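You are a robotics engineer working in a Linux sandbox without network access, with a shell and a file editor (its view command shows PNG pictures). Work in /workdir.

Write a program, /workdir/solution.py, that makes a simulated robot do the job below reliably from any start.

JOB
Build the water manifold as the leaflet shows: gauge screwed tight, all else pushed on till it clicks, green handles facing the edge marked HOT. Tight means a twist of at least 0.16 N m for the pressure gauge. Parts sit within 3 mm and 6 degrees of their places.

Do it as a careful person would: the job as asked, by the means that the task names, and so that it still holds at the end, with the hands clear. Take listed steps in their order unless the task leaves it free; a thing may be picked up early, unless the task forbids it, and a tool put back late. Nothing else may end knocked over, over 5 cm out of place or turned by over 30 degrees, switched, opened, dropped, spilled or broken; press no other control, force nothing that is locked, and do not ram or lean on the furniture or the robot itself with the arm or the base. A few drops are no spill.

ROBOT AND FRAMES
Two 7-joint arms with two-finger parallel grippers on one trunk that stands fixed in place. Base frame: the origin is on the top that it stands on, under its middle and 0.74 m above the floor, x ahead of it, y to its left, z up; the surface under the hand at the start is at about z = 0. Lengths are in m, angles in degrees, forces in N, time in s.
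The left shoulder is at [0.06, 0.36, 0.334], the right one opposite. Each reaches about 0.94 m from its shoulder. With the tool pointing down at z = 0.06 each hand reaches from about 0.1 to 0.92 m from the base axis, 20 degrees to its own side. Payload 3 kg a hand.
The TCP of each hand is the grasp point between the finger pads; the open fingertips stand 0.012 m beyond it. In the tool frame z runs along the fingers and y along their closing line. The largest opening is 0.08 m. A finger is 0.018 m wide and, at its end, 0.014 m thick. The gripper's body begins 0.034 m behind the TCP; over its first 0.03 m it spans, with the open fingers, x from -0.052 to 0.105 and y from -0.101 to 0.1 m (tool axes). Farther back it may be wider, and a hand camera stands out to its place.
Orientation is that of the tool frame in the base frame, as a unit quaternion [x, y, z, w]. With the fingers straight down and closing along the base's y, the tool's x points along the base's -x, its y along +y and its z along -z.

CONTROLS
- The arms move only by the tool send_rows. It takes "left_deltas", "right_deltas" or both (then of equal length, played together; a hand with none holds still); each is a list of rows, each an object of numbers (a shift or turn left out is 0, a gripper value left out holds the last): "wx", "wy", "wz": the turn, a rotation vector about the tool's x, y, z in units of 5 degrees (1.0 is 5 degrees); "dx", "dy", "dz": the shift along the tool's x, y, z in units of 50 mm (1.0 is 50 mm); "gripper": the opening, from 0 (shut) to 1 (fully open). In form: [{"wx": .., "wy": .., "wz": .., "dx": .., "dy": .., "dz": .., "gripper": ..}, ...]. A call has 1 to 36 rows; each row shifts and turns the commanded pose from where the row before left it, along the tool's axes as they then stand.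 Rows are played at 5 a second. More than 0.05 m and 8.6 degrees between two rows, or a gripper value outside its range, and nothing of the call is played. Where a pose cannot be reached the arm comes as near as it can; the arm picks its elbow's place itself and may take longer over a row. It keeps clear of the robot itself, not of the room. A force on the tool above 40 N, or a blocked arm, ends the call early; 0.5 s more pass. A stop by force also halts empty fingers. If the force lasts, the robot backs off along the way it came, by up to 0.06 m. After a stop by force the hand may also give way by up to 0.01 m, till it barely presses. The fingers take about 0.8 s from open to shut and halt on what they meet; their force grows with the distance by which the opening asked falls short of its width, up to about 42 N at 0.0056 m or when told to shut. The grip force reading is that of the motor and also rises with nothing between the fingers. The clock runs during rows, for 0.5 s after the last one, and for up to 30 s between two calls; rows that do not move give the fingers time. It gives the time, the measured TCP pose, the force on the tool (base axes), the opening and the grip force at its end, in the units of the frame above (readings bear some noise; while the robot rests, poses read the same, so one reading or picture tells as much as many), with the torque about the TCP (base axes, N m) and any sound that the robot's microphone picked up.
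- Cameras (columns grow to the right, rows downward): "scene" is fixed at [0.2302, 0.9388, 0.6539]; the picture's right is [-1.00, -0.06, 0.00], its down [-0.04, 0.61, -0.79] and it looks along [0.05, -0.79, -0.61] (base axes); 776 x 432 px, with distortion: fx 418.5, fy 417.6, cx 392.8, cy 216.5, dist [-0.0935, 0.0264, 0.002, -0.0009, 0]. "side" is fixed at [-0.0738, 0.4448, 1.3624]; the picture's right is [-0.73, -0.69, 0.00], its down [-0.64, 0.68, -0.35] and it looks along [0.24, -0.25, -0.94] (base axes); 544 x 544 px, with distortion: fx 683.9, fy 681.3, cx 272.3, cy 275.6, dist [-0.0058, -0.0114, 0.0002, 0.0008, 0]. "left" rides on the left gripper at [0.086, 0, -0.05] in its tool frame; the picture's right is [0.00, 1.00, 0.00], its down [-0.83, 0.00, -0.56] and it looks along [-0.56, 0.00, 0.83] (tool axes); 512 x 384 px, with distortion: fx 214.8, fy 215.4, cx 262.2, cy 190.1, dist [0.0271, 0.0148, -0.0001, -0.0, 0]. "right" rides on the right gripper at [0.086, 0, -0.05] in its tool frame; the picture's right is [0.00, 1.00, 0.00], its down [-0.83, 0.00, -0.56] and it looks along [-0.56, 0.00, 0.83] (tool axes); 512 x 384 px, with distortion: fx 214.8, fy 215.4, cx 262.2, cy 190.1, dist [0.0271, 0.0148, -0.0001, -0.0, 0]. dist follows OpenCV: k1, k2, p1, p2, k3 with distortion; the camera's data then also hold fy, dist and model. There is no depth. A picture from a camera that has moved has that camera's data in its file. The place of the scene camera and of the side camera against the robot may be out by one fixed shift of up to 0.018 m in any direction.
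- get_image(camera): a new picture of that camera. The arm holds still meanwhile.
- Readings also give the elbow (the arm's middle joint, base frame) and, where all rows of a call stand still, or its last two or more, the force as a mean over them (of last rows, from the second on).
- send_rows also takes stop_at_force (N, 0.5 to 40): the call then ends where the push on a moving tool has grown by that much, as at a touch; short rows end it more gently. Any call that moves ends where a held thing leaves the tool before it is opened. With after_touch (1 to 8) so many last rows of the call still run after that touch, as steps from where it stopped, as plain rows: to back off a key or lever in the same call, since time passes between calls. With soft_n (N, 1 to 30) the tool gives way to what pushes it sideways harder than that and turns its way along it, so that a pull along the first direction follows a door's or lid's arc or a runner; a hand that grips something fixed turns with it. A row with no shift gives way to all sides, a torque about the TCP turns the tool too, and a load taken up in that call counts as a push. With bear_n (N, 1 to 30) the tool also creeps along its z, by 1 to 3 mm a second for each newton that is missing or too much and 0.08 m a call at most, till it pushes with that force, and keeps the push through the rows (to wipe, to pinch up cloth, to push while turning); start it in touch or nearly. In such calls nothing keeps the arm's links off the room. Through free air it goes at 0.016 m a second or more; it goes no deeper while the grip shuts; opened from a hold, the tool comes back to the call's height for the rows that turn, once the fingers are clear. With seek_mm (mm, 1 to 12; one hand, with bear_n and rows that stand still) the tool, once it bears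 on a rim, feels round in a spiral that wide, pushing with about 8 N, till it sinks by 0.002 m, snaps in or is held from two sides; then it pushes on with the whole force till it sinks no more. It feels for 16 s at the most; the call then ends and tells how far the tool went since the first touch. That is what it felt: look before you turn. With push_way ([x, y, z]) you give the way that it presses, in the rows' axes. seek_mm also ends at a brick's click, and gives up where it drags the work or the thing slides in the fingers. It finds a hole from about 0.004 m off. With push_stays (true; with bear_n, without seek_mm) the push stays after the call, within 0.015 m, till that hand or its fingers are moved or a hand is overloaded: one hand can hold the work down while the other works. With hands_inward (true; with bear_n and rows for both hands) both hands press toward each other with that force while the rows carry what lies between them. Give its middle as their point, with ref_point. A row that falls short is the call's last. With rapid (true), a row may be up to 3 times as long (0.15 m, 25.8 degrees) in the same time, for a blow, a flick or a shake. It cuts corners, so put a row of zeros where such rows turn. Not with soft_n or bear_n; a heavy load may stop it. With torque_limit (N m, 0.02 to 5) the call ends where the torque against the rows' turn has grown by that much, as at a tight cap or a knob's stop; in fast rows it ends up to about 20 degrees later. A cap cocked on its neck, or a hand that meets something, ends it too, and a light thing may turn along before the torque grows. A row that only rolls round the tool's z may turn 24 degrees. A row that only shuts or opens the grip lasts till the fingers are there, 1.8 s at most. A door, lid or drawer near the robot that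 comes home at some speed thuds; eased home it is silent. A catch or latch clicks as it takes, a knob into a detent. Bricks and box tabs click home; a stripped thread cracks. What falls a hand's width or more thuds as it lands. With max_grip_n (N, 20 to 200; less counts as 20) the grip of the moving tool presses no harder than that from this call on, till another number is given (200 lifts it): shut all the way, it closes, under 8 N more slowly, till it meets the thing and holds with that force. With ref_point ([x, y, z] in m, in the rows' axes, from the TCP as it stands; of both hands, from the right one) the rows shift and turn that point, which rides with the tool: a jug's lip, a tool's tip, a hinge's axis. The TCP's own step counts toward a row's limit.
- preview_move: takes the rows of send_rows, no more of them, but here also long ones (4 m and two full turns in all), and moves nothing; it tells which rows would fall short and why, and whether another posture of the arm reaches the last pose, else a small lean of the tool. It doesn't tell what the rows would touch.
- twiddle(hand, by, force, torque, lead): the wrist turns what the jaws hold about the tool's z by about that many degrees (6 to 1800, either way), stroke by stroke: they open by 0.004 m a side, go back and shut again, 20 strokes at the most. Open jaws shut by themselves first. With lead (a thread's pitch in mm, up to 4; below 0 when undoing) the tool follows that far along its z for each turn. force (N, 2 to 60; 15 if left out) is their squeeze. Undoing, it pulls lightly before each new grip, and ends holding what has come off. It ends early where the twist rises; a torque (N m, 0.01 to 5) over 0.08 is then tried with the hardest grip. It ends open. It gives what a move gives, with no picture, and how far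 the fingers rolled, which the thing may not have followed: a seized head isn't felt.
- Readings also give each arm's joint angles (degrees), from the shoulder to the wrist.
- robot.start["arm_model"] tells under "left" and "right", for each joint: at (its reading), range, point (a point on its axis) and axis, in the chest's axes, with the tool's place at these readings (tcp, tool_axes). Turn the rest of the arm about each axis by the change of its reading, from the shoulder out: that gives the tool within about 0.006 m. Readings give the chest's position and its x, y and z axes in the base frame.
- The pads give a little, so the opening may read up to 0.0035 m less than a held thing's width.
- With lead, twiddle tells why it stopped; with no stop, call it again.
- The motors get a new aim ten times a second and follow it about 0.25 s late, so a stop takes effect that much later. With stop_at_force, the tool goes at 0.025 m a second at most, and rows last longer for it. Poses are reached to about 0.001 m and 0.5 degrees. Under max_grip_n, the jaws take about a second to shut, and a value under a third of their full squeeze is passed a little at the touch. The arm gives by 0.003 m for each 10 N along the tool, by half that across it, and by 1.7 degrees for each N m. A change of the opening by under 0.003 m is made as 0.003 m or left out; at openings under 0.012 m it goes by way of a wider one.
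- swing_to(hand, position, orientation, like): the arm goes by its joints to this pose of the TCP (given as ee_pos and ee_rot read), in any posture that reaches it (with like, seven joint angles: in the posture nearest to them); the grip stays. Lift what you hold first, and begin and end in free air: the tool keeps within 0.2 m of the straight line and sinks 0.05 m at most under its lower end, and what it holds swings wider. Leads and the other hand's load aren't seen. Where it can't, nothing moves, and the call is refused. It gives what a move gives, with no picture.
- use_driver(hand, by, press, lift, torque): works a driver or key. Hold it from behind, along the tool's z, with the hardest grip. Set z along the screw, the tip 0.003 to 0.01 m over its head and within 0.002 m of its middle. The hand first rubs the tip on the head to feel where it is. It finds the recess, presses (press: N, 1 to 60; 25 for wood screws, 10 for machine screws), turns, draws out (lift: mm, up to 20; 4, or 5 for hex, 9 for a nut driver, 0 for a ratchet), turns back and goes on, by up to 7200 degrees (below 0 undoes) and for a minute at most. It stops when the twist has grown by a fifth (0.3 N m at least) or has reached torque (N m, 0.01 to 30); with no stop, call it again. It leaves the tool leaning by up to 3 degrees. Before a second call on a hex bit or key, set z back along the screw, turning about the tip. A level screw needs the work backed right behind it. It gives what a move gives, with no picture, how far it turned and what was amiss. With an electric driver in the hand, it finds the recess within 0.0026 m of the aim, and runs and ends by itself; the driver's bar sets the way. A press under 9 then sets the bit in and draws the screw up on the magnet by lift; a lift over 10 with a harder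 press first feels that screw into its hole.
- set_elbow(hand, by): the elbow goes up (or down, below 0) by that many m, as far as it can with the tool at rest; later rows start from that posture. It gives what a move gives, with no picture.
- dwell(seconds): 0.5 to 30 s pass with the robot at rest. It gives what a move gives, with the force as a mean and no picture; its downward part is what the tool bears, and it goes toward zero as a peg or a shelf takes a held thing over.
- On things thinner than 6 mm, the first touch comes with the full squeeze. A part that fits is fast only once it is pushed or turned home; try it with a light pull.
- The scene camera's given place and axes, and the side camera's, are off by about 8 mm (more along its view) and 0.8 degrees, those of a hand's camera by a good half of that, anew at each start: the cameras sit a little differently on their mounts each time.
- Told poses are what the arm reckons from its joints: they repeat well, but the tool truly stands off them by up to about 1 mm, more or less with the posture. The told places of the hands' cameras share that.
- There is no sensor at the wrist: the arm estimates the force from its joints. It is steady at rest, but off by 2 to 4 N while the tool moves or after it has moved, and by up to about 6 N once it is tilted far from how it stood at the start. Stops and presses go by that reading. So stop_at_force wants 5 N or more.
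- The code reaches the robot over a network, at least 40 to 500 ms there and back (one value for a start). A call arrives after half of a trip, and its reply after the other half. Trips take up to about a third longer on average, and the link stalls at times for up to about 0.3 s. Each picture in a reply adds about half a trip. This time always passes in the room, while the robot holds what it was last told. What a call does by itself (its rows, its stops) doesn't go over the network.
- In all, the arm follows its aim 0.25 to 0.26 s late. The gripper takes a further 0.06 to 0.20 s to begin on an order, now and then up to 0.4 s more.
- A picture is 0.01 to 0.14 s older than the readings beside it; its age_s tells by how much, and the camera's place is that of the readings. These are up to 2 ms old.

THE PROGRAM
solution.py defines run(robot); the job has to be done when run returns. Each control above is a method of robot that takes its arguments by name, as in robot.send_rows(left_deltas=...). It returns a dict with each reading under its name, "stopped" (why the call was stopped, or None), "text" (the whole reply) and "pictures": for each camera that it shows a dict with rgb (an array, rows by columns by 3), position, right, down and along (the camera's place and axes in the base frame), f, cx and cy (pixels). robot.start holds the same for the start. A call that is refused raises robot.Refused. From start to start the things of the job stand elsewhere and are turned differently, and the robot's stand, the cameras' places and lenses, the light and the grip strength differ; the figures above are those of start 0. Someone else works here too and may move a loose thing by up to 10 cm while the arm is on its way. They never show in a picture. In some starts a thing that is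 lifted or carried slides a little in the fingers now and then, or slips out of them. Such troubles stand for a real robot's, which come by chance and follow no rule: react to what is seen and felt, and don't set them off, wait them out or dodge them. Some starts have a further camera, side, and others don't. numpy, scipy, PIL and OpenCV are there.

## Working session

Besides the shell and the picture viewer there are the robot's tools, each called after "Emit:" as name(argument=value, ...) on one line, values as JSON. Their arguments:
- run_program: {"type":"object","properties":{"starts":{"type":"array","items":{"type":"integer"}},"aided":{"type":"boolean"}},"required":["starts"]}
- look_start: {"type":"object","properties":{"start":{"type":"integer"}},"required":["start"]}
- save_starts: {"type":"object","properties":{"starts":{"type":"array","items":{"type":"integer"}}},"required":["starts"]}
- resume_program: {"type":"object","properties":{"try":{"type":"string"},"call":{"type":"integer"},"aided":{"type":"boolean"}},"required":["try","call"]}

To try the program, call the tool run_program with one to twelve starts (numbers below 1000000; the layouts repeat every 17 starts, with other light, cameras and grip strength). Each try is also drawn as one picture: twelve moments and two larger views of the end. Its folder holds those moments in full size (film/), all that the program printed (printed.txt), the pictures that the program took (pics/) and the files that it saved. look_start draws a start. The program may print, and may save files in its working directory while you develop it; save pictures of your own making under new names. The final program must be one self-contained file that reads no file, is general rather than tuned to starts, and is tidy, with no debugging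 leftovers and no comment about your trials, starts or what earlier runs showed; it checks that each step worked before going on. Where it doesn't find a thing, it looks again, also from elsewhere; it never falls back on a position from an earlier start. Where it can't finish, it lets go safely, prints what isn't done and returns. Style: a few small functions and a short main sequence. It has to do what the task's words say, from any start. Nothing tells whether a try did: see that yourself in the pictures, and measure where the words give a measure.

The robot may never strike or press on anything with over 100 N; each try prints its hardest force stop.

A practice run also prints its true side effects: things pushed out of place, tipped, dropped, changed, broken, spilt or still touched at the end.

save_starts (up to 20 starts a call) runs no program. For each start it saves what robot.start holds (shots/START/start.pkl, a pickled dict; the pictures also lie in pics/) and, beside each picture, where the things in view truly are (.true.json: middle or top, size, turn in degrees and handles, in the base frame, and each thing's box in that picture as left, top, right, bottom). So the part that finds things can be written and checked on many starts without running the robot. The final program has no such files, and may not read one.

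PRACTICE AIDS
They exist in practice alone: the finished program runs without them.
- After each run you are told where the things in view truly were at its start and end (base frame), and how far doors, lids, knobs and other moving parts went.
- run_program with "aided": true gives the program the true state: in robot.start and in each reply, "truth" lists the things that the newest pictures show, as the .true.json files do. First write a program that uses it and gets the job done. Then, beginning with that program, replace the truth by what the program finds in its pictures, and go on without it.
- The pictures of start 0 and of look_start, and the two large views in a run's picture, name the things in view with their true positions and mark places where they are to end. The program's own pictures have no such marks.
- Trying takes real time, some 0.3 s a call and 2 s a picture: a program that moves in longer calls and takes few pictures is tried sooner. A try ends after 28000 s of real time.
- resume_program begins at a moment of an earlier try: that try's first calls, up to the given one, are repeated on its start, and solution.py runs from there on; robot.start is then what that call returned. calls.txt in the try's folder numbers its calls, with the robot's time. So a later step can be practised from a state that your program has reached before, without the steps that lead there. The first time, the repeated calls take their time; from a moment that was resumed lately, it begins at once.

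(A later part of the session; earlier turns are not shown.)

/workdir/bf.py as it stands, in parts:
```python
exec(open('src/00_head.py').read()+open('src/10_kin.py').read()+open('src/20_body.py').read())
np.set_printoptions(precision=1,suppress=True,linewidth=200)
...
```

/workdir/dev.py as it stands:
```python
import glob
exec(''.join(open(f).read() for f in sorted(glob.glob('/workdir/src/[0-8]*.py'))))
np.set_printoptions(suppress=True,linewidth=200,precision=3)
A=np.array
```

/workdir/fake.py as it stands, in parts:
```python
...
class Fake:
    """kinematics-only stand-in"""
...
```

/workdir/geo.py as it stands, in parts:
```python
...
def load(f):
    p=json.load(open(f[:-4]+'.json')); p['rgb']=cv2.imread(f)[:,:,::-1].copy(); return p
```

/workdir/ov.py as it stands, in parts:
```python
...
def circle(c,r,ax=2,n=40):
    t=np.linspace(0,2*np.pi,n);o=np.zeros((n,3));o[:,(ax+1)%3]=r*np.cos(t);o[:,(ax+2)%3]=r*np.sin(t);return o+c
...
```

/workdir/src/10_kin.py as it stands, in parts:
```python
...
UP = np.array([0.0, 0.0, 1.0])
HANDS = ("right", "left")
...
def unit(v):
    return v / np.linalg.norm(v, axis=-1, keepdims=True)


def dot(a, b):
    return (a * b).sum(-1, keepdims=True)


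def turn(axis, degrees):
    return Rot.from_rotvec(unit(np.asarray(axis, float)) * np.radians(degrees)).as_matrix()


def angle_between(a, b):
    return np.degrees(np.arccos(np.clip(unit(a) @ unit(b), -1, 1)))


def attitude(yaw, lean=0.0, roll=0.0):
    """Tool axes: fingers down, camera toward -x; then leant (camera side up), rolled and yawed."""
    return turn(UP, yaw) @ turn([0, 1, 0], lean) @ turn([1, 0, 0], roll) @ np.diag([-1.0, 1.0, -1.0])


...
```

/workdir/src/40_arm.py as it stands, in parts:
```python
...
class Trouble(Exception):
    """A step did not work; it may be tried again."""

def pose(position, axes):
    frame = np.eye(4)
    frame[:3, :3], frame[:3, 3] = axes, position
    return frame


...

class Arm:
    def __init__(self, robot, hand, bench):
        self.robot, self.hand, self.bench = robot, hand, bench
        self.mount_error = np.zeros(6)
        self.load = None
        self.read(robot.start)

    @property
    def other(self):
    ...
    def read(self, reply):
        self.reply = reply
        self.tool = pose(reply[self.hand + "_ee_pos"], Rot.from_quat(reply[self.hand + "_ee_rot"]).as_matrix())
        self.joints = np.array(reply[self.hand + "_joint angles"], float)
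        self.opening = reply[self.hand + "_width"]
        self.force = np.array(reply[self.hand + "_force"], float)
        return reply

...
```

```bash
cd /workdir && python - <<'E'
s=open('src/40_arm.py').read()
a=s.index('def pose(');b=s.index('class Arm')
blk=s[a:b];s=s[:a]+s[b:];open('src/40_arm.py','w').write(s)
k=open('src/10_kin.py').read();k=k.replace('def attitude(',blk+'def attitude(');open('src/10_kin.py','w').write(k)
E
cat > src/30_sight.py <<'E'

# ---------------------------------------------------------------- pictures

GREY, WHITE, DARK, COPPER, BRASS, GREEN, RED, BLUE, WOOD = range(9)


def step(values, low, high):
    return np.clip((values - low) / (high - low), 0, 1)


def balanced(rgb):
    """The picture scaled so that its grey parts, mostly the table, read (1, 1, 1)."""
    rgb = rgb.astype(np.float32) + 1
    pixels = rgb[::4, ::4].reshape(-1, 3)
    white = np.ones(3)
    for width in (0.45, 0.3, 0.2, 0.1, 0.1):
        tint = pixels / white
        white = np.median(pixels[np.ptp(tint, axis=1) < width * tint.mean(1)], 0)
    return (rgb / white).astype(np.float32)


def colour_maps(rgb):
    """How well each pixel shows each of the colours, from 0 to 1."""
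    hue, strength, light = cv2.split(cv2.cvtColor(cv2.GaussianBlur(rgb, (0, 0), 0.6), cv2.COLOR_RGB2HSV))

    def tone(middle, flat, zero, weak, strong):
        return step(np.abs((hue - middle + 180) % 360 - 180), zero, flat) * step(strength, weak, strong)

    plain = step(strength, 0.4, 0.15)
    return np.stack([plain, plain * step(light, 0.6, 1.3), step(light, 0.9, 0.45) * step(strength, 0.6, 0.35),
                     tone(19, 6, 14, 0.3, 0.55), tone(45, 7, 14, 0.42, 0.6), tone(130, 35, 65, 0.15, 0.45),
                     tone(358, 8, 16, 0.3, 0.55), tone(220, 20, 35, 0.2, 0.5), tone(35, 6, 12, 0.2, 0.35)], -1)


class Picture:
    """A picture of a hand camera, with the hand as it then stood."""

    def __init__(self, data, arm):
        self.arm, self.tool, self.opening = arm, arm.tool, arm.opening
        self.told = pose(data["position"], np.transpose([data["right"], data["down"], data["along"]]))
        self.focal = np.array([data["f"], data.get("fy", data["f"])])
        self.middle = np.array([data["cx"], data["cy"]])
        self.lens = np.array(data.get("dist", [0.0] * 5), float)
        self.rgb = balanced(data["rgb"])
        self.colours = colour_maps(self.rgb)

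    @property
    def camera(self):
        error = self.arm.mount_error
        return self.told @ pose(error[:3], Rot.from_rotvec(error[3:]).as_matrix())

    def project(self, points):
        camera = self.camera
        local = (points - camera[:3, 3]) @ camera[:3, :3]
        flat = local[..., :2] / np.maximum(local[..., 2:], 1e-4)
        square = np.minimum(dot(flat, flat), 4)
        k1, k2, p1, p2, k3 = self.lens
        skew = 2 * flat * (flat @ [[p2], [p1]]) + square * [p2, p1]
        return (flat * (1 + square * (k1 + square * (k2 + square * k3))) + skew) * self.focal + self.middle

    def rays(self, pixels):
        flat = cv2.undistortPoints(((pixels - self.middle) / self.focal)[:, None], np.eye(3), self.lens)[:, 0]
        return unit(np.c_[flat, np.ones(len(flat))] @ self.camera[:3, :3].T)

    def open_view(self):
        """1 for the pixels that the hand itself does not hide, else 0."""
        mask = np.ones(self.rgb.shape[:2], np.float32)
        mask[:2] = mask[-2:] = mask[:, :2] = mask[:, -2:] = 0
        finger = np.array([(x * wide, self.opening / 2 + y, z) for x in (-1, 1) for wide, y, z in FINGER_OUTLINE])
        for corners in (finger, finger * [1, -1, 1]):
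            for block in (corners[[0, 1, 2, 3, 6, 7, 8, 9]], corners[[2, 3, 4, 5, 8, 9, 10, 11]]):
                pixels = self.project(block @ self.tool[:3, :3].T + self.tool[:3, 3])
                cv2.fillConvexPoly(mask, cv2.convexHull(np.clip(pixels, -2000, 2000).astype(np.int32)), 0)
        mask[int(self.project(self.tool[:3, :3] @ [0.02, 0, -0.03] + self.tool[:3, 3])[1]):] = 0
        return mask

    def sample(self, image, points):
        """The image's values where a grid of points (rows, columns, 3) falls."""
        pixels = self.project(points).astype(np.float32)
        return cv2.remap(image, pixels[..., 0], pixels[..., 1], cv2.INTER_LINEAR)


FINGER_OUTLINE = [(.01, -.001, .013), (.01, .016, .013), (.011, -.001, -.01), (.011, .019, -.01),
                  (.013, .008, -.034), (.013, .032, -.034)]


def grid(frame, half, spacing):
    """Points spread over the frame's x-y plane."""
    x, y = (np.arange(-round(h / spacing), round(h / spacing) + 1) * spacing for h in np.broadcast_to(half, 2))
    return frame[:3, 3] + x[:, None, None] * frame[:3, 0] + y[:, None] * frame[:3, 1]


def level(point):
    return pose(point, np.eye(3))


def placed(frame, points):
    return np.asarray(points) @ frame[:3, :3].T + frame[:3, 3]


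def mean_view(pictures, image_of, points):
    """An image of each picture, laid on the grid of points and averaged over the pictures that see them."""
    seen = [p.sample(p.open_view(), points) for p in pictures]
    total = sum(p.sample(image_of(p), points) * s for p, s in zip(pictures, seen))
    return total / np.maximum(sum(seen), 1)


def peak(values, points):
    return points[np.unravel_index(values.argmax(), values.shape)], values.max()


# ---------------------------------------------------------------- the board

# The board's frame lies under its middle; its -x points to the edge marked HOT. Ports count from 1.
BAR_X = {"hot": -0.048, "cold": 0.048}
PORT_TOP, CLAMP_Y = 0.079, 0.116
WORK_AREA = (np.array([0.36, 0.15, 0.0]), (0.34, 0.55))


def port(bar, number):
    return np.array([BAR_X[bar], 0.058 * (3.5 - number), PORT_TOP])


SPIGOTS = np.array([port(bar, n) for bar in BAR_X for n in range(1, 7) if (bar, n) != ("cold", 6)])


def find_board(pictures):
    """The board's rough frame: two copper bars, with red clamps on the hot one and blue on the cold one."""
    spacing = 0.003
    points = grid(level(WORK_AREA[0] + 0.048 * UP), WORK_AREA[1], spacing)
    marks = {COPPER: [(x, y, weight) for x, weight in ((-.048, 1), (.048, 1), (0, -1), (-.09, -.5), (.09, -.5))
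                      for y in np.linspace(-.17, .17, 18)] + [(x, y, -2) for x in (-.048, .048) for y in (-.2, .2)],
             RED: [(BAR_X["hot"], y, 8) for y in (-CLAMP_Y, CLAMP_Y)],
             BLUE: [(BAR_X["cold"], y, 8) for y in (-CLAMP_Y, CLAMP_Y)]}
    maps = {c: np.pad(ndimage.gaussian_filter(mean_view(pictures, lambda p: p.colours[..., c], points), 1), 80) for c in marks}
    found = []
    for yaw in range(-180, 180, 2):
        score = 0
        for colour, spots in marks.items():
            offsets = np.round(np.array(spots)[:, :2] @ turn(UP, yaw)[:2, :2].T / spacing).astype(int) + 80
            for (i, j), spot in zip(offsets, spots):
                score = score + spot[2] * maps[colour][i:i + points.shape[0], j:j + points.shape[1]]
        centre, best = peak(score, points)
        found.append((best, yaw, centre * [1, 1, 0]))
    best, yaw, centre = max(found, key=lambda f: f[0])
    print(best)
    if best < 25:
        raise Trouble("the board is not in sight")
    return pose(centre, turn(UP, yaw))


def spigot_response(picture, points, spacing):
    """How well each point of a grid is the middle of a spigot's dark end."""
    radius, blur = 0.0064, max(0.0005, spacing)
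    away = np.linalg.norm(grid(np.eye(4), radius + 3 * blur, spacing), axis=-1) - radius
    ring = away * np.exp(-0.5 * (away / blur) ** 2)
    ring = np.where(ring > 0, ring / ring[ring > 0].sum(), -ring / ring[ring < 0].sum())
    return cv2.filter2D(picture.sample(picture.rgb @ np.float32([1, 0, -0.7]), points), -1, ring)


def spigots_seen(picture, board, slack):
    """(spigot, pixel) for each spigot in the picture, searched as one pattern first and then one by one."""
    view = picture.open_view()
    spots = [(s, placed(board, s)) for s in SPIGOTS]
    spots = [(s, at) for s, at in spots if picture.sample(view, grid(level(at), 0.008, 0.004)).min() == 1
             and angle_between(picture.camera[:3, 3] - at, UP) < 55]
    if not spots:
        return []
    offsets = grid(np.eye(4), slack + 0.009, 0.001)
    together = sum(ndimage.maximum_filter(spigot_response(picture, at + offsets, 0.001), 5) for _, at in spots)
    shift = peak(ndimage.gaussian_filter(together, 1)[9:-9, 9:-9], offsets[9:-9, 9:-9])[0]
    seen = []
    for spigot, at in spots:
        points = grid(level(at + shift), 0.013, 0.0002)
        middle, response = peak(spigot_response(picture, points, 0.0002)[42:-42, 42:-42], points[42:-42, 42:-42])
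        if response > 0.1:
            seen.append((spigot, picture.project(middle)))
    return seen


def calibrate(arm, pictures, board):
    """Fits how the arm's camera sits on its mount, and the board's frame, to the spigots in the pictures."""
    def frame(values):
        arm.mount_error = values[:6]
        return board @ pose([*values[6:8], 0], turn(UP, np.degrees(values[8])))

    def misses(values, sights):
        trial = frame(values)
        pixels = [(p.project(placed(trial, spigots)) - seen).ravel() for p, spigots, seen in sights]
        return np.concatenate(pixels + [values[:6] / 0.02])

    values = np.r_[arm.mount_error, 0, 0, 0]
    for slack in (0.024, 0.012, 0.002):
        sights = [(p, spigots_seen(p, frame(values), slack)) for p in pictures]
        sights = [(p, *map(np.array, zip(*seen))) for p, seen in sights if seen]
        if not sights:
            raise Trouble("the %s camera does not see the spigots" % arm.hand)
        fit = least_squares(misses, values, args=(sights,), loss="cauchy", f_scale=slack * 250, x_scale=1e-3)
        values = fit.x
    print(len(fit.fun) // 2, np.abs(fit.fun).mean().round(2), (np.abs(fit.fun) > 1).sum(), end=' ')
    if len(fit.fun) < 40 or np.median(np.abs(fit.fun)) > 0.6:
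        raise Trouble("the %s camera's pictures do not fit the board" % arm.hand)
    return frame(values)

E
cat >> dev.py <<'E'
import json,types,pickle,time
MOUNT=None
def load_run(d,skip0=True):
    global MOUNT
    st=pickle.load(open('/workdir/shots/0/start.pkl','rb'));p=st['pictures']['right']
    MOUNT=pose([.0864,0,-.0505],np.transpose([[0,1,0],[-.827,0,-.562],[-.562,0,.827]]))
    arms={h:types.SimpleNamespace(hand=h,mount_error=np.zeros(6),opening=.08,tool=None) for h in HANDS};P=[]
    for f in sorted(glob.glob(d+'/pics/*t.png')):
        if skip0 and '/000_' in f:continue
        j=json.load(open(f[:-4]+'.json'));j['rgb']=cv2.imread(f)[:,:,::-1];a=arms[f[:-4].split('_')[-1]]
        a.tool=pose(j['position'],np.transpose([j['right'],j['down'],j['along']]))@np.linalg.inv(MOUNT)
        P.append(Picture(j,a));P[-1].name=f
    return arms,P
def show(ims,cols,name='a',sc=1):
    ims=[np.dstack([i]*3)*255 if i.ndim==2 else (i[...,::-1]*118 if i.dtype!=np.uint8 else i) for i in ims]
    h=max(i.shape[0] for i in ims)+1;w=max(i.shape[1] for i in ims)+1;M=np.zeros((h*((len(ims)+cols-1)//cols),w*cols,3),'u1')
    for k,i in enumerate(ims):r,c=divmod(k,cols);M[r*h:r*h+i.shape[0],c*w:c*w+i.shape[1]]=i.clip(0,255)
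    cv2.imwrite(f'/workdir/v/{name}.png',cv2.resize(M,None,fx=sc,fy=sc,interpolation=cv2.INTER_AREA if sc<1 else cv2.INTER_NEAREST))
def truth(s):
    import fake;return fake.Fake(s%17,globals()).start['truth']
E
cat > t.py <<'E'
from dev import *
C={}
for d in sorted(glob.glob('runs/013_start*')):
    arms,P=load_run(d);t=time.time();b=find_board(P[:3]);print(d[-7:],b[:2,3],b[1,0].round(3),round(time.time()-t,1),end=' ')
    for h in HANDS:
        t=time.time();b2=calibrate(arms[h],[p for p in P if p.arm.hand==h],b);print(h,(b2[:2,3]*1e3).round(1),np.degrees(b2[1,0]).round(2),(arms[h].mount_error*[1e3,1e3,1e3,57.3,57.3,57.3]).round(1),round(time.time()-t,1),end=' ')
    print();C[d]={h:arms[h].mount_error for h in HANDS}
pickle.dump(C,open('cal.pkl','wb'))
show([p.rgb*(.6+.4*p.open_view()[...,None]) for p in (P[3],P[5],P[12])],3)
E
python t.py
```

```text
56.24894
start17 [0.312 0.192] 0.0 1.1 69 0.23 2 right [313.9 190. ] 0.01 [ 0.2 -3.  -0.8  0.5 -0.4 -0. ] 1.3 30 0.19 0 left [315.1 189.4] -0.03 [ 0.4  1.9 -0.4 -0.4 -0.1 -0.3] 0.6 
55.244804
start18 [0.306 0.189] 0.0 1.0 67 0.26 2 right [315.1 190.4] -0.09 [ 0.5  3.5 -2.3  0.1  0.1 -0.3] 1.3 30 0.18 0 left [314.  190.4] 0.04 [ 0.8  4.4  0.4  0.1 -0.1 -0. ] 0.6 
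54.83484
start19 [0.306 0.192] 0.0 1.0 64 0.27 3 right [314.8 189.1] -0.01 [-0.2  0.5  5.2  0.5  0.  -0.2] 1.5 30 0.19 0 left [314.9 189.2] 0.08 [-1.5 -1.3  1.1 -0.5  0.5 -0. ] 0.7 
55.09657
start20 [0.303 0.189] 0.0 0.9 65 0.24 1 right [315.3 190.1] 0.0 [ 0.4  1.   6.4 -0.1  0.1  0.5] 1.4 33 0.26 1 left [316.  190.3] 0.06 [  3.9  -3.5 -10.8   0.2  -0.2  -0.4] 0.7 
56.522907
start21 [0.303 0.198] 0.0 0.9 65 0.33 7 right [314.8 189.2] -0.03 [-6.3  4.8  1.9  0.2 -0.1 -0.2] 1.3 33 0.2 1 left [314.9 189. ] 0.07 [-2.1 -0.4  0.2  0.4  0.1  0.3] 0.6 
55.55341
start22 [0.306 0.192] 0.0 1.0 63 0.2 1 right [315.2 189.6] -0.11 [-2.4  0.1 -2.6 -0.   0.1  0.2] 1.5 33 0.21 1 left [315.  189.5] 0.0 [ 1.3 -0.3 -0.4  0.   0.  -0.2] 0.6 
48.95127
start23 [0.312 0.186] -0.035 0.9 67 0.23 1 right [315.6 190. ] 0.03 [  4.3   1.  -12.9  -0.1  -0.4  -0.1] 1.6 33 0.16 0 left [315.6 190.5] 0.07 [ 0.2 -2.9 -5.2 -0.  -0.4  0. ] 0.9 
54.13809
start24 [0.3   0.192] 0.0 1.5 65 0.33 7 right [313.9 189.9] 0.01 [ 0.3  4.3  4.   0.3 -0.5  0.1] 1.8 30 0.19 0 left [314.4 189.9] 0.18 [ 0.1  4.7  3.7 -0.1 -0.  -0.1] 0.9 
54.127563
start27 [0.309 0.189] -0.035 1.5 67 0.23 1 right [315.6 189.4] -0.08 [-2.6  2.1 -6.8 -0.1  0.4 -0.1] 1.9 33 0.21 0 left [315.9 189.6] 0.12 [-0.4 -2.7 -2.7  0.1  0.1  0.5] 0.9 
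55.166233
start32 [0.306 0.189] -0.035 1.5 68 0.24 1 right [315.3 190.3] 0.03 [-0.7  3.  -4.5 -0.4  0.2 -0.1] 1.9 34 0.21 0 left [315.  190.8] -0.01 [-6.2 -2.2  3.1  0.5  0.1  0.2] 0.9 
```

View /workdir/v/a.png

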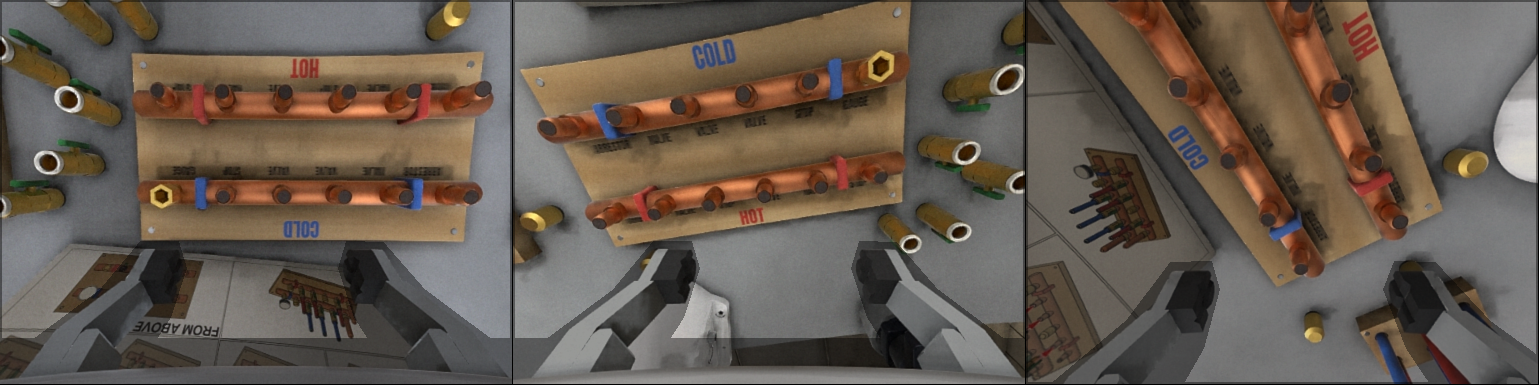

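```bash
cd /workdir && cat > t.py <<'E'
from dev import *
C=pickle.load(open('cal.pkl','rb'))
def crossings(a,b):
    sift=cv2.SIFT_create(contrastThreshold=0.02)
    (ka,da),(kb,db)=(sift.detectAndCompute(np.clip(p.rgb.mean(2)*128,0,255).astype(np.uint8),p.open_view().astype(np.uint8)) for p in(a,b))
    m=cv2.BFMatcher(crossCheck=True).match(da,db)
    ra=a.rays(A([ka[x.queryIdx].pt for x in m]));rb=b.rays(A([kb[x.trainIdx].pt for x in m]))
    n=np.cross(ra,rb);d=b.camera[:3,3]-a.camera[:3,3]
    t=dot(np.cross(d,rb),n)/dot(n,n);X=a.camera[:3,3]+t*ra
    return X[(np.abs(unit(n)@d)<.004)&(X[:,2]>0)&(X[:,2]<.27)]
ims=[];lab=[]
for d in sorted(glob.glob('runs/013_start*')):
    arms,P=load_run(d)
    for h in HANDS:arms[h].mount_error=C[d][h]
    X=np.vstack([crossings(P[0],P[1]),crossings(P[1],P[2])])
    best=max((((np.abs((X@n)[:,None]-X@n)<.004).sum(1)).max(),yaw) for yaw in np.arange(-60,60,.5) for n in [(turn(UP,yaw)@turn([0,1,0],30))[:,0]])
    R=turn(UP,best[1])@turn([0,1,0],30);o=X@R[:,0];k=(np.abs(o[:,None]-o)<.004);I=X[k[k.sum(1).argmax()]]
    c=I.mean(0);c-=R[:,2]*c[2]/R[2,2];print(d[-7:],len(X),best,c,np.ptp(I@R[:,1]).round(3))
    F=pose(c+R[:,2]*.13,R[:,[2,1,0]]);g=grid(F,(.17,.36),.002)
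    ims.append(mean_view(P[:3],lambda p:p.rgb.mean(2),g)*.6)
    g=grid(level(A([.315,.19,.018])),(.1,.2),.0008)
    lab.append(np.vstack([P[4+1].sample(P[5].rgb,g)[::-1,::-1][85:125],P[1].sample(P[1].rgb,g)[::-1,::-1][0:0],P[3].sample(P[3].rgb,g)[::-1,::-1][85:125],P[4].sample(P[4].rgb,g)[::-1,::-1][190:240]]))
show(ims,5);show(lab,4,'b')
E
python t.py
```

```text
start17 279 (np.int64(137), np.float64(-8.0)) [0.47  0.118 0.   ] 0.375
start18 227 (np.int64(87), np.float64(-10.0)) [0.522 0.171 0.   ] 0.348
start19 334 (np.int64(200), np.float64(-11.0)) [0.532 0.11  0.   ] 0.351
start20 287 (np.int64(137), np.float64(5.0)) [0.514 0.216 0.   ] 0.411
start21 313 (np.int64(137), np.float64(-9.5)) [0.492 0.109 0.   ] 0.385
start22 311 (np.int64(170), np.float64(13.0)) [0.522 0.14  0.   ] 0.442
start23 246 (np.int64(80), np.float64(-5.0)) [0.502 0.24  0.   ] 0.405
start24 266 (np.int64(140), np.float64(-7.0)) [0.455 0.13  0.   ] 0.393
start27 227 (np.int64(99), np.float64(15.0)) [ 0.487  0.213 -0.   ] 0.414
start32 314 (np.int64(174), np.float64(-6.5)) [0.45  0.115 0.   ] 0.342
```

View /workdir/v/a.png

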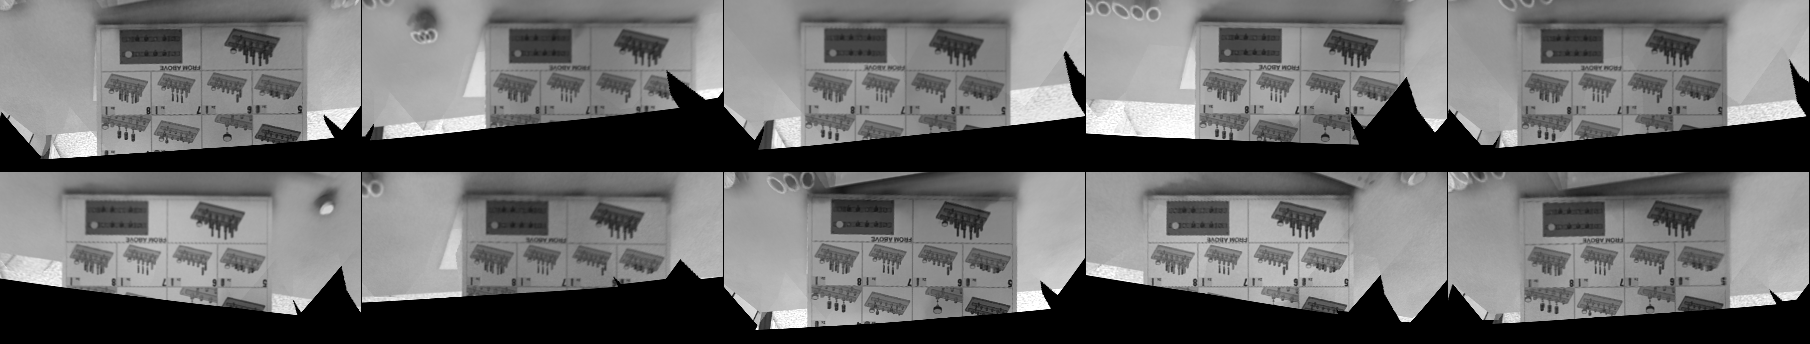

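```bash
cd /workdir && cat > t.py <<'E'
from dev import *
C=pickle.load(open('cal.pkl','rb'));lab=[]
for d in sorted(glob.glob('runs/013_start*')):
    arms,P=load_run(d)
    for h in HANDS:arms[h].mount_error=C[d][h]
    g=grid(level(A([.315,.19,.018])),(.1,.2),.0008)
    a=P[3].sample(P[3].rgb,g)[::-1,::-1];b=P[1].sample(P[1].rgb,g)[::-1,::-1];c=P[7].sample(P[7].rgb,g)[::-1,::-1]
    st=pickle.load(open(f'shots/{int(d[-2:])%17}/start.pkl','rb'))
    lab.append(np.vstack([a[85:115],P[6].sample(P[6].rgb,g)[::-1,::-1][195:235],a[195:235]]))
show(lab,3,'b',1.2)
E
python t.py
```

```text
(no output)
```

View /workdir/v/b.png

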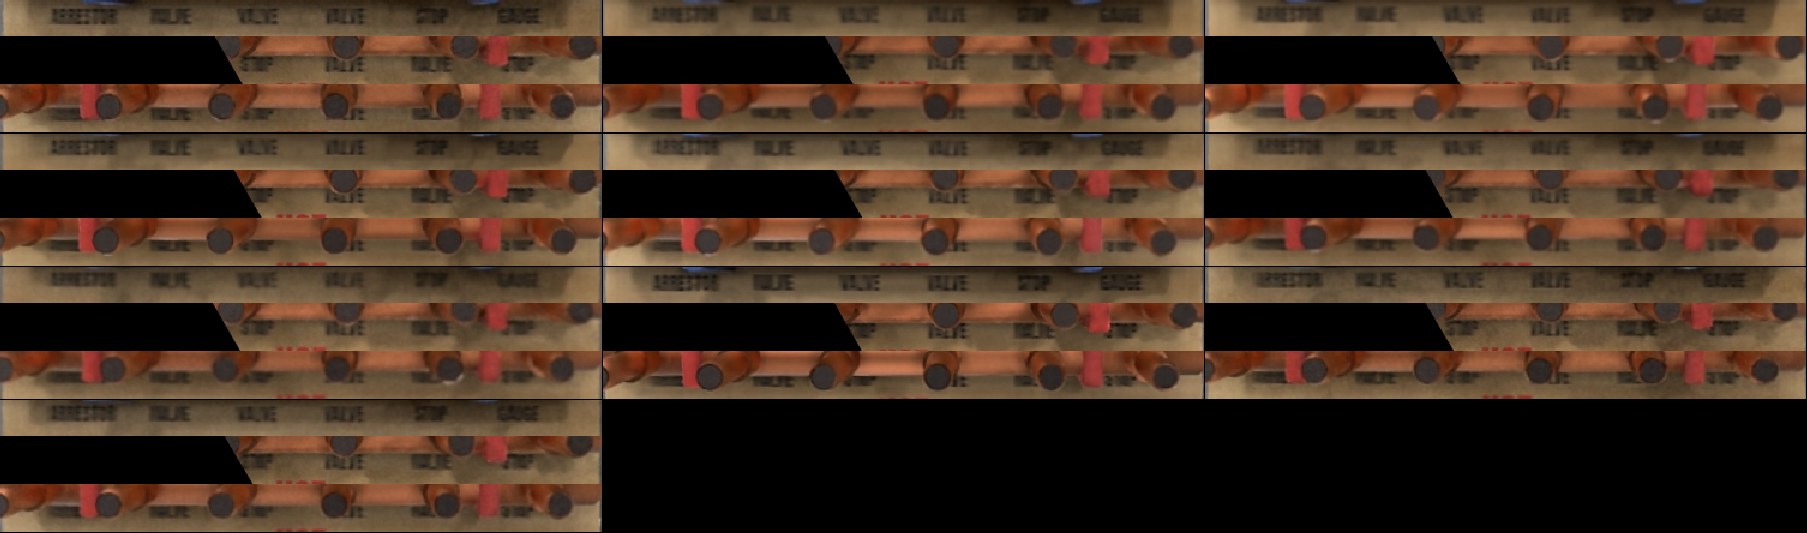

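```bash
cd /workdir && cat > t.py <<'E'
from dev import *
PAL=A([(.7,.7,.7),(2.1,2.1,2.1),(0,0,0),(1.8,.8,0),(2,2,0),(0,2,0),(2.1,0,.6),(0,.5,2.1),(1,.8,.6)])
ims=[]
def col(p):
    c=p.colours.copy();c[...,0]*=.5;c[...,8]*=.6;return (PAL[c.argmax(2)]*np.clip(c.max(2,keepdims=True)*1.3,0,1)+(1-np.clip(c.max(2,keepdims=True)*1.3,0,1))*A([.3,.6,.6])).astype('f4')
arms,P=load_run('runs/013_start24');arms,Q=load_run('runs/009_start11');arms,G=load_run('runs/011_start11')
S=[P[9].rgb[:260,130:],P[15].rgb[:260,130:],Q[2].rgb[100:360,:382],Q[-1].rgb[110:370,130:],G[0].rgb[100:360,:382]]
T=[col(P[9])[:260,130:],col(P[15])[:260,130:],col(Q[2])[100:360,:382],col(Q[-1])[110:370,130:],col(G[0])[100:360,:382]]
show(S+T,5)
E
python t.py
```

```text
(no output)
```

View /workdir/v/a.png

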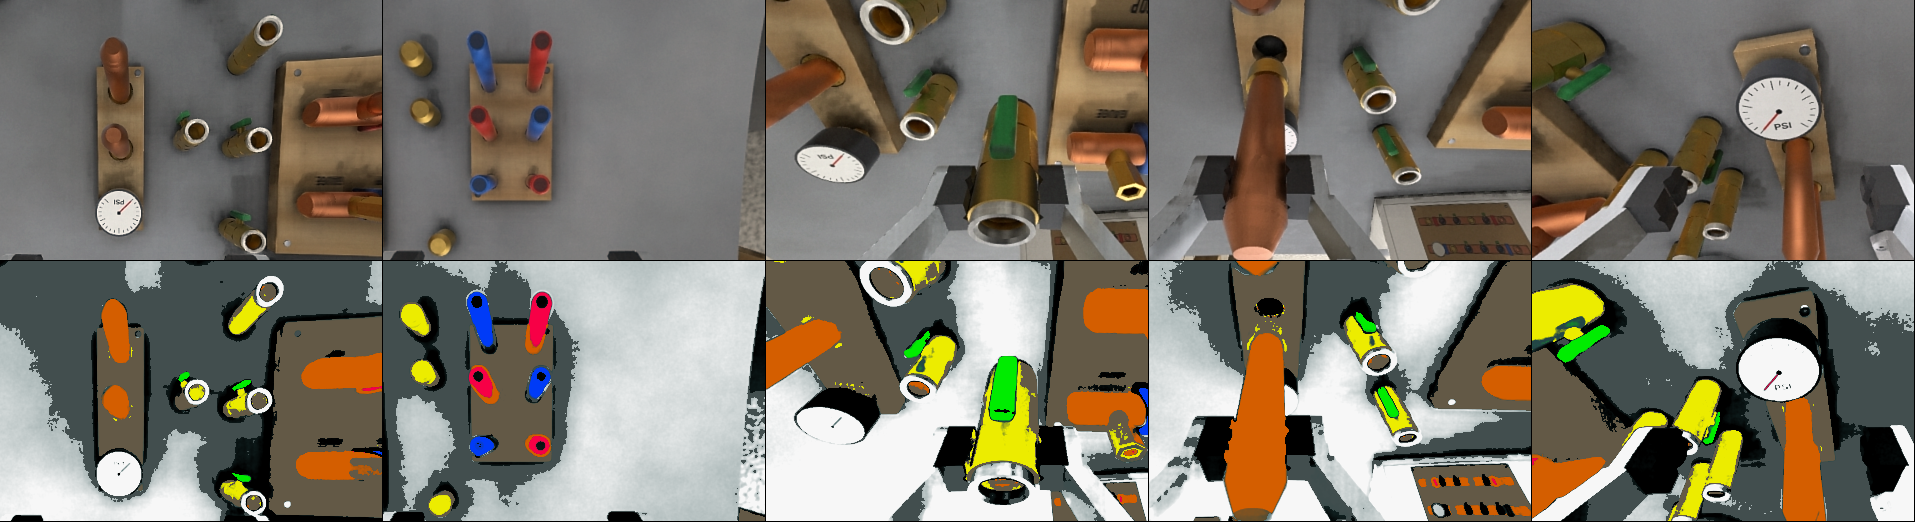

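```bash
cd /workdir && cat >> dev.py <<'E'
def overlay(p,lines,centre,half=60,sc=4,dots=()):
    c=p.project(centre).round().astype(int);M=np.float32([[sc,0,-(c[0]-half)*sc],[0,sc,-(c[1]-half)*sc]])
    im=cv2.warpAffine((p.rgb[...,::-1]*118).clip(0,255).astype('u1'),M,(2*half*sc,2*half*sc),flags=cv2.INTER_CUBIC)
    for l in lines:
        u=(p.project(l)-c+half)*sc
        if np.abs(u).max()<9000:cv2.polylines(im,[(u*16).astype(np.int32)],False,(255,255,0),1,cv2.LINE_AA,4)
    for d,col in dots:
        for u in ((p.project(d)-c+half)*sc).reshape(-1,2):cv2.circle(im,tuple(int(x) for x in u.clip(-99,9999)),1,col,-1)
    return im
def circ(F,z,r):
    t=np.linspace(0,2*np.pi,50);return placed(F,np.c_[r*np.cos(t),r*np.sin(t),z+0*t])
E11=np.r_[A([9.06,.81,8.54])/1e3,np.radians([.21,-.02,.3])]
E
cat > t.py <<'E'
from dev import *
arms,P=load_run('runs/005_start11');b=calibrate(arms['right'],[p for p in P if p.arm.hand=='right'][:8],level(A([.315,.19,0])));e=arms['right'].mount_error;print(e,b[:3,3])
arms,Q=load_run('runs/009_start11');arms['right'].mount_error=e;arms,G=load_run('runs/011_start11');arms['right'].mount_error=e
print([q.name[-13:-10] for q in Q]);ims=[]
F=level(A([.2915,-.044,0]));L=[circ(F,z,r) for z,r in((.06,.0125),(.06,.008),(.055,.0135),(0,.0135))]
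ims.append(overlay(Q[0],L,placed(F,[0,0,.03]),40,6));ims.append(overlay(Q[1],L,placed(F,[0,0,.035]),80,3))
F=level(A([.3,-.195,0]));L=[circ(F,z,r) for z,r in((.106,.006),(.096,.011),(.025,.0135),(.02,.0135))]
ims.append(overlay(Q[-3],L,placed(F,[0,0,.07]),80,3))
F=Q[-1].tool@np.linalg.inv(Q[-2].tool)@F;L=[circ(F,z,r) for z,r in((.106,.006),(.096,.011),(.025,.0135),(0,.0135))]
ims.append(overlay(Q[-1],L,placed(F,[0,0,.065]),120,2))
F=level(A([.37,-.195,0]));pr=((.0544,.025),(.0544,.023),(.03,.025),(0,.0065));L=[circ(F,z,r) for z,r in pr]
ims.append(overlay(G[0],L,placed(F,[0,0,.04]),60,4))
F=G[2].tool@np.linalg.inv(G[1].tool)@F;ims.append(overlay(G[2],[circ(F,z,r) for z,r in pr],placed(F,[0,0,.04]),80,3))
F=level(A([.422,.427,0]));L=[circ(F,z,r) for z,r in((.03,.0095),(.026,.0135),(0,.0135))];ims.append(overlay(Q[7],L,placed(F,[0,0,.02]),30,8))
F=level(A([.363,.045,0]));L=[circ(F,z,r) for z,r in((.075,.009),(.075,.0055))];ims.append(overlay(G[4],L,placed(F,[0,0,.07]),30,8))
show(ims,4)
E
python t.py
```

```text
74 0.24 1 [ 0.009  0.001  0.009  0.004 -0.001  0.005] [0.315 0.19  0.   ]
['006', '009', '012', '015', '018', '022', '026', '033', '036', '038', '043', '046', '050', '054', '059', '063', '065']
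```

View /workdir/v/a.png

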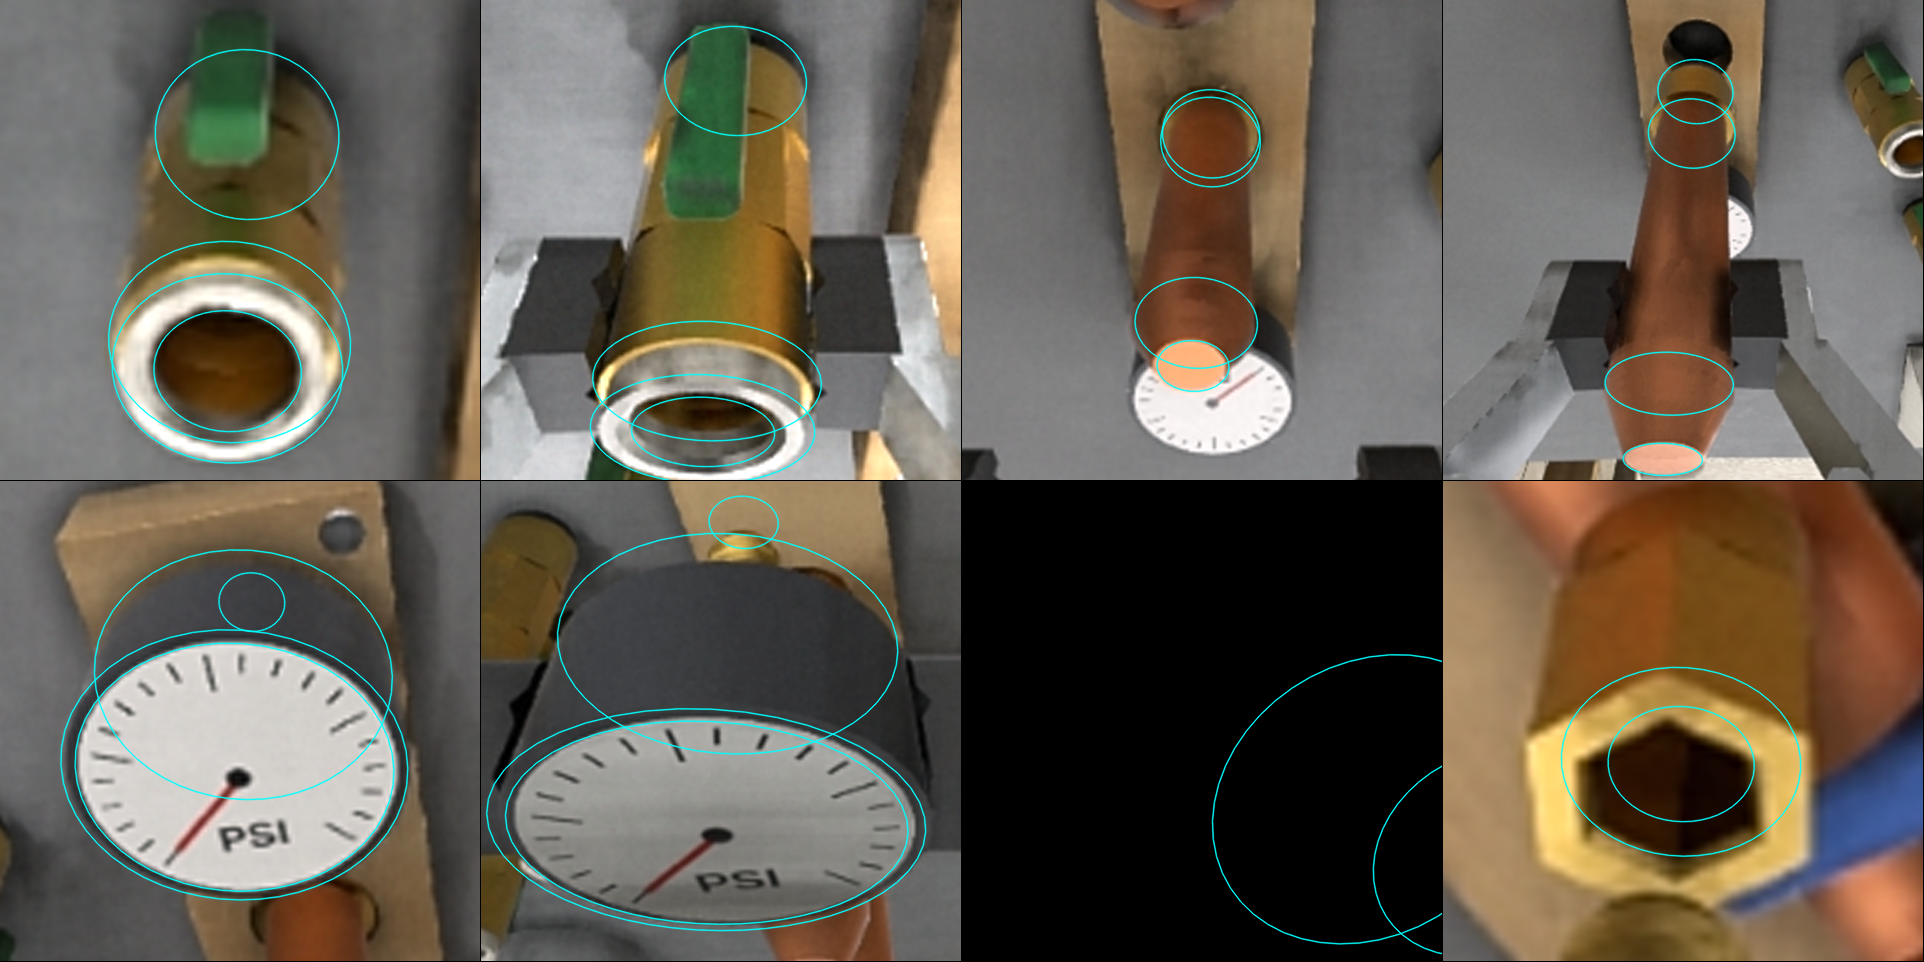

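```bash
cd /workdir && cat > t.py <<'E'
from dev import *
C=pickle.load(open('cal.pkl','rb'));S={}
for d in sorted(glob.glob('runs/013_start*')):
    arms,P=load_run(d);T=truth(int(d[-2:]))
    for h in HANDS:arms[h].mount_error=C[d][h]
    for p in P[3:]:
        hsv=cv2.cvtColor(cv2.GaussianBlur(p.rgb,(0,0),.6),cv2.COLOR_RGB2HSV);ov=p.open_view();eye=p.camera[:3,3]
        def add(n,X):
            X=A(X,float).reshape(1,-1,3);k=p.sample(ov,X)[0]==1;u=p.project(X[0][k]).round().astype(int);S.setdefault(n,[]).extend(hsv[u[:,1],u[:,0]].tolist())
        add('wood',[(.315,y,.018) for y in np.linspace(.02,.36,9)]+[(.41,y,.018) for y in(.03,.1,.3)]+[(.26,.555,.02),(.31,.555,.02)])
        add('bar',[(x,y,.054) for x in(.267,.363) for y in(.132,.19,.248)])
        for t in T:
            c=A(t['centre']);c[2]=0;tw=unit((eye-c)*[1,1,0]);ob=angle_between(eye-c,UP)>20;sd=np.cross(UP,tw)
            if 'valve' in t['name']:
                y=np.radians(t['yaw']-90);hd=A([np.cos(y),np.sin(y),0]);c-=.0055*hd
                if ob and hd@tw<.3:add('valve side',[c+.013*unit(tw+a*sd)+z*UP for z in(.015,.035) for a in(-1,0,1)])
                if hd@tw>.3:add('green',[c+.0245*hd+.03*UP])
                add('ring',[c+.01*v+.06*UP for v in(tw,-tw,sd,-sd)]);add('hole',[c+.06*UP])
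            elif 'stop' in t['name']:
                add('stop top',[c+.03*UP])
                if ob:add('stop side',[c+.013*tw+.015*UP])
            elif ob:add(t['name'][:4],[c+.008*tw+z*UP for z in(.05,.07,.085)])
for n,v in S.items():
    v=A(v);v[:,0]=(v[:,0]+30)%360-30;print(f'{n:11}',len(v),*[np.percentile(v[:,k],[5,25,50,75,95]).round(2 if k else 0) for k in range(3)])
E
python t.py
```

```text
wood        1088 [32. 33. 34. 35. 36.] [0.38 0.4  0.41 0.42 0.45] [0.97 1.09 1.22 1.3  1.43]
bar         458 [19. 20. 21. 22. 23.] [0.47 0.59 0.61 0.63 0.65] [0.55 1.23 1.44 1.63 1.88]
copp        78 [20. 21. 21. 22. 23.] [0.64 0.66 0.67 0.69 0.73] [0.68 0.73 0.77 0.8  0.9 ]
valve side  1107 [36. 38. 40. 41. 43.] [0.38 0.52 0.58 0.64 0.71] [0.62 0.7  0.74 0.79 0.89]
ring        839 [29. 34. 37. 40. 46.] [0.05 0.07 0.09 0.11 0.16] [1.08 1.42 1.58 1.71 1.89]
hole        207 [30. 31. 33. 36. 39.] [0.7  0.83 0.92 0.96 0.98] [0.39 0.46 0.52 0.59 0.68]
red         76 [ 3.  4.  5.  8. 10.] [0.66 0.7  0.72 0.73 0.76] [0.66 0.8  0.88 0.94 1.19]
stop top    93 [35. 40. 40. 42. 42.] [0.58 0.6  0.61 0.64 0.68] [0.78 0.85 1.   1.17 1.41]
stop side   74 [38. 40. 40. 41. 43.] [0.5  0.58 0.61 0.63 0.67] [0.54 0.68 0.76 0.81 0.86]
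blue        103 [220. 221. 223. 226. 238.] [0.29 0.49 0.57 0.62 0.66] [0.48 0.59 0.67 0.82 1.01]
green       75 [117. 127. 130. 132. 135.] [0.17 0.26 0.33 0.42 0.52] [0.48 0.55 0.63 0.74 0.89]
```

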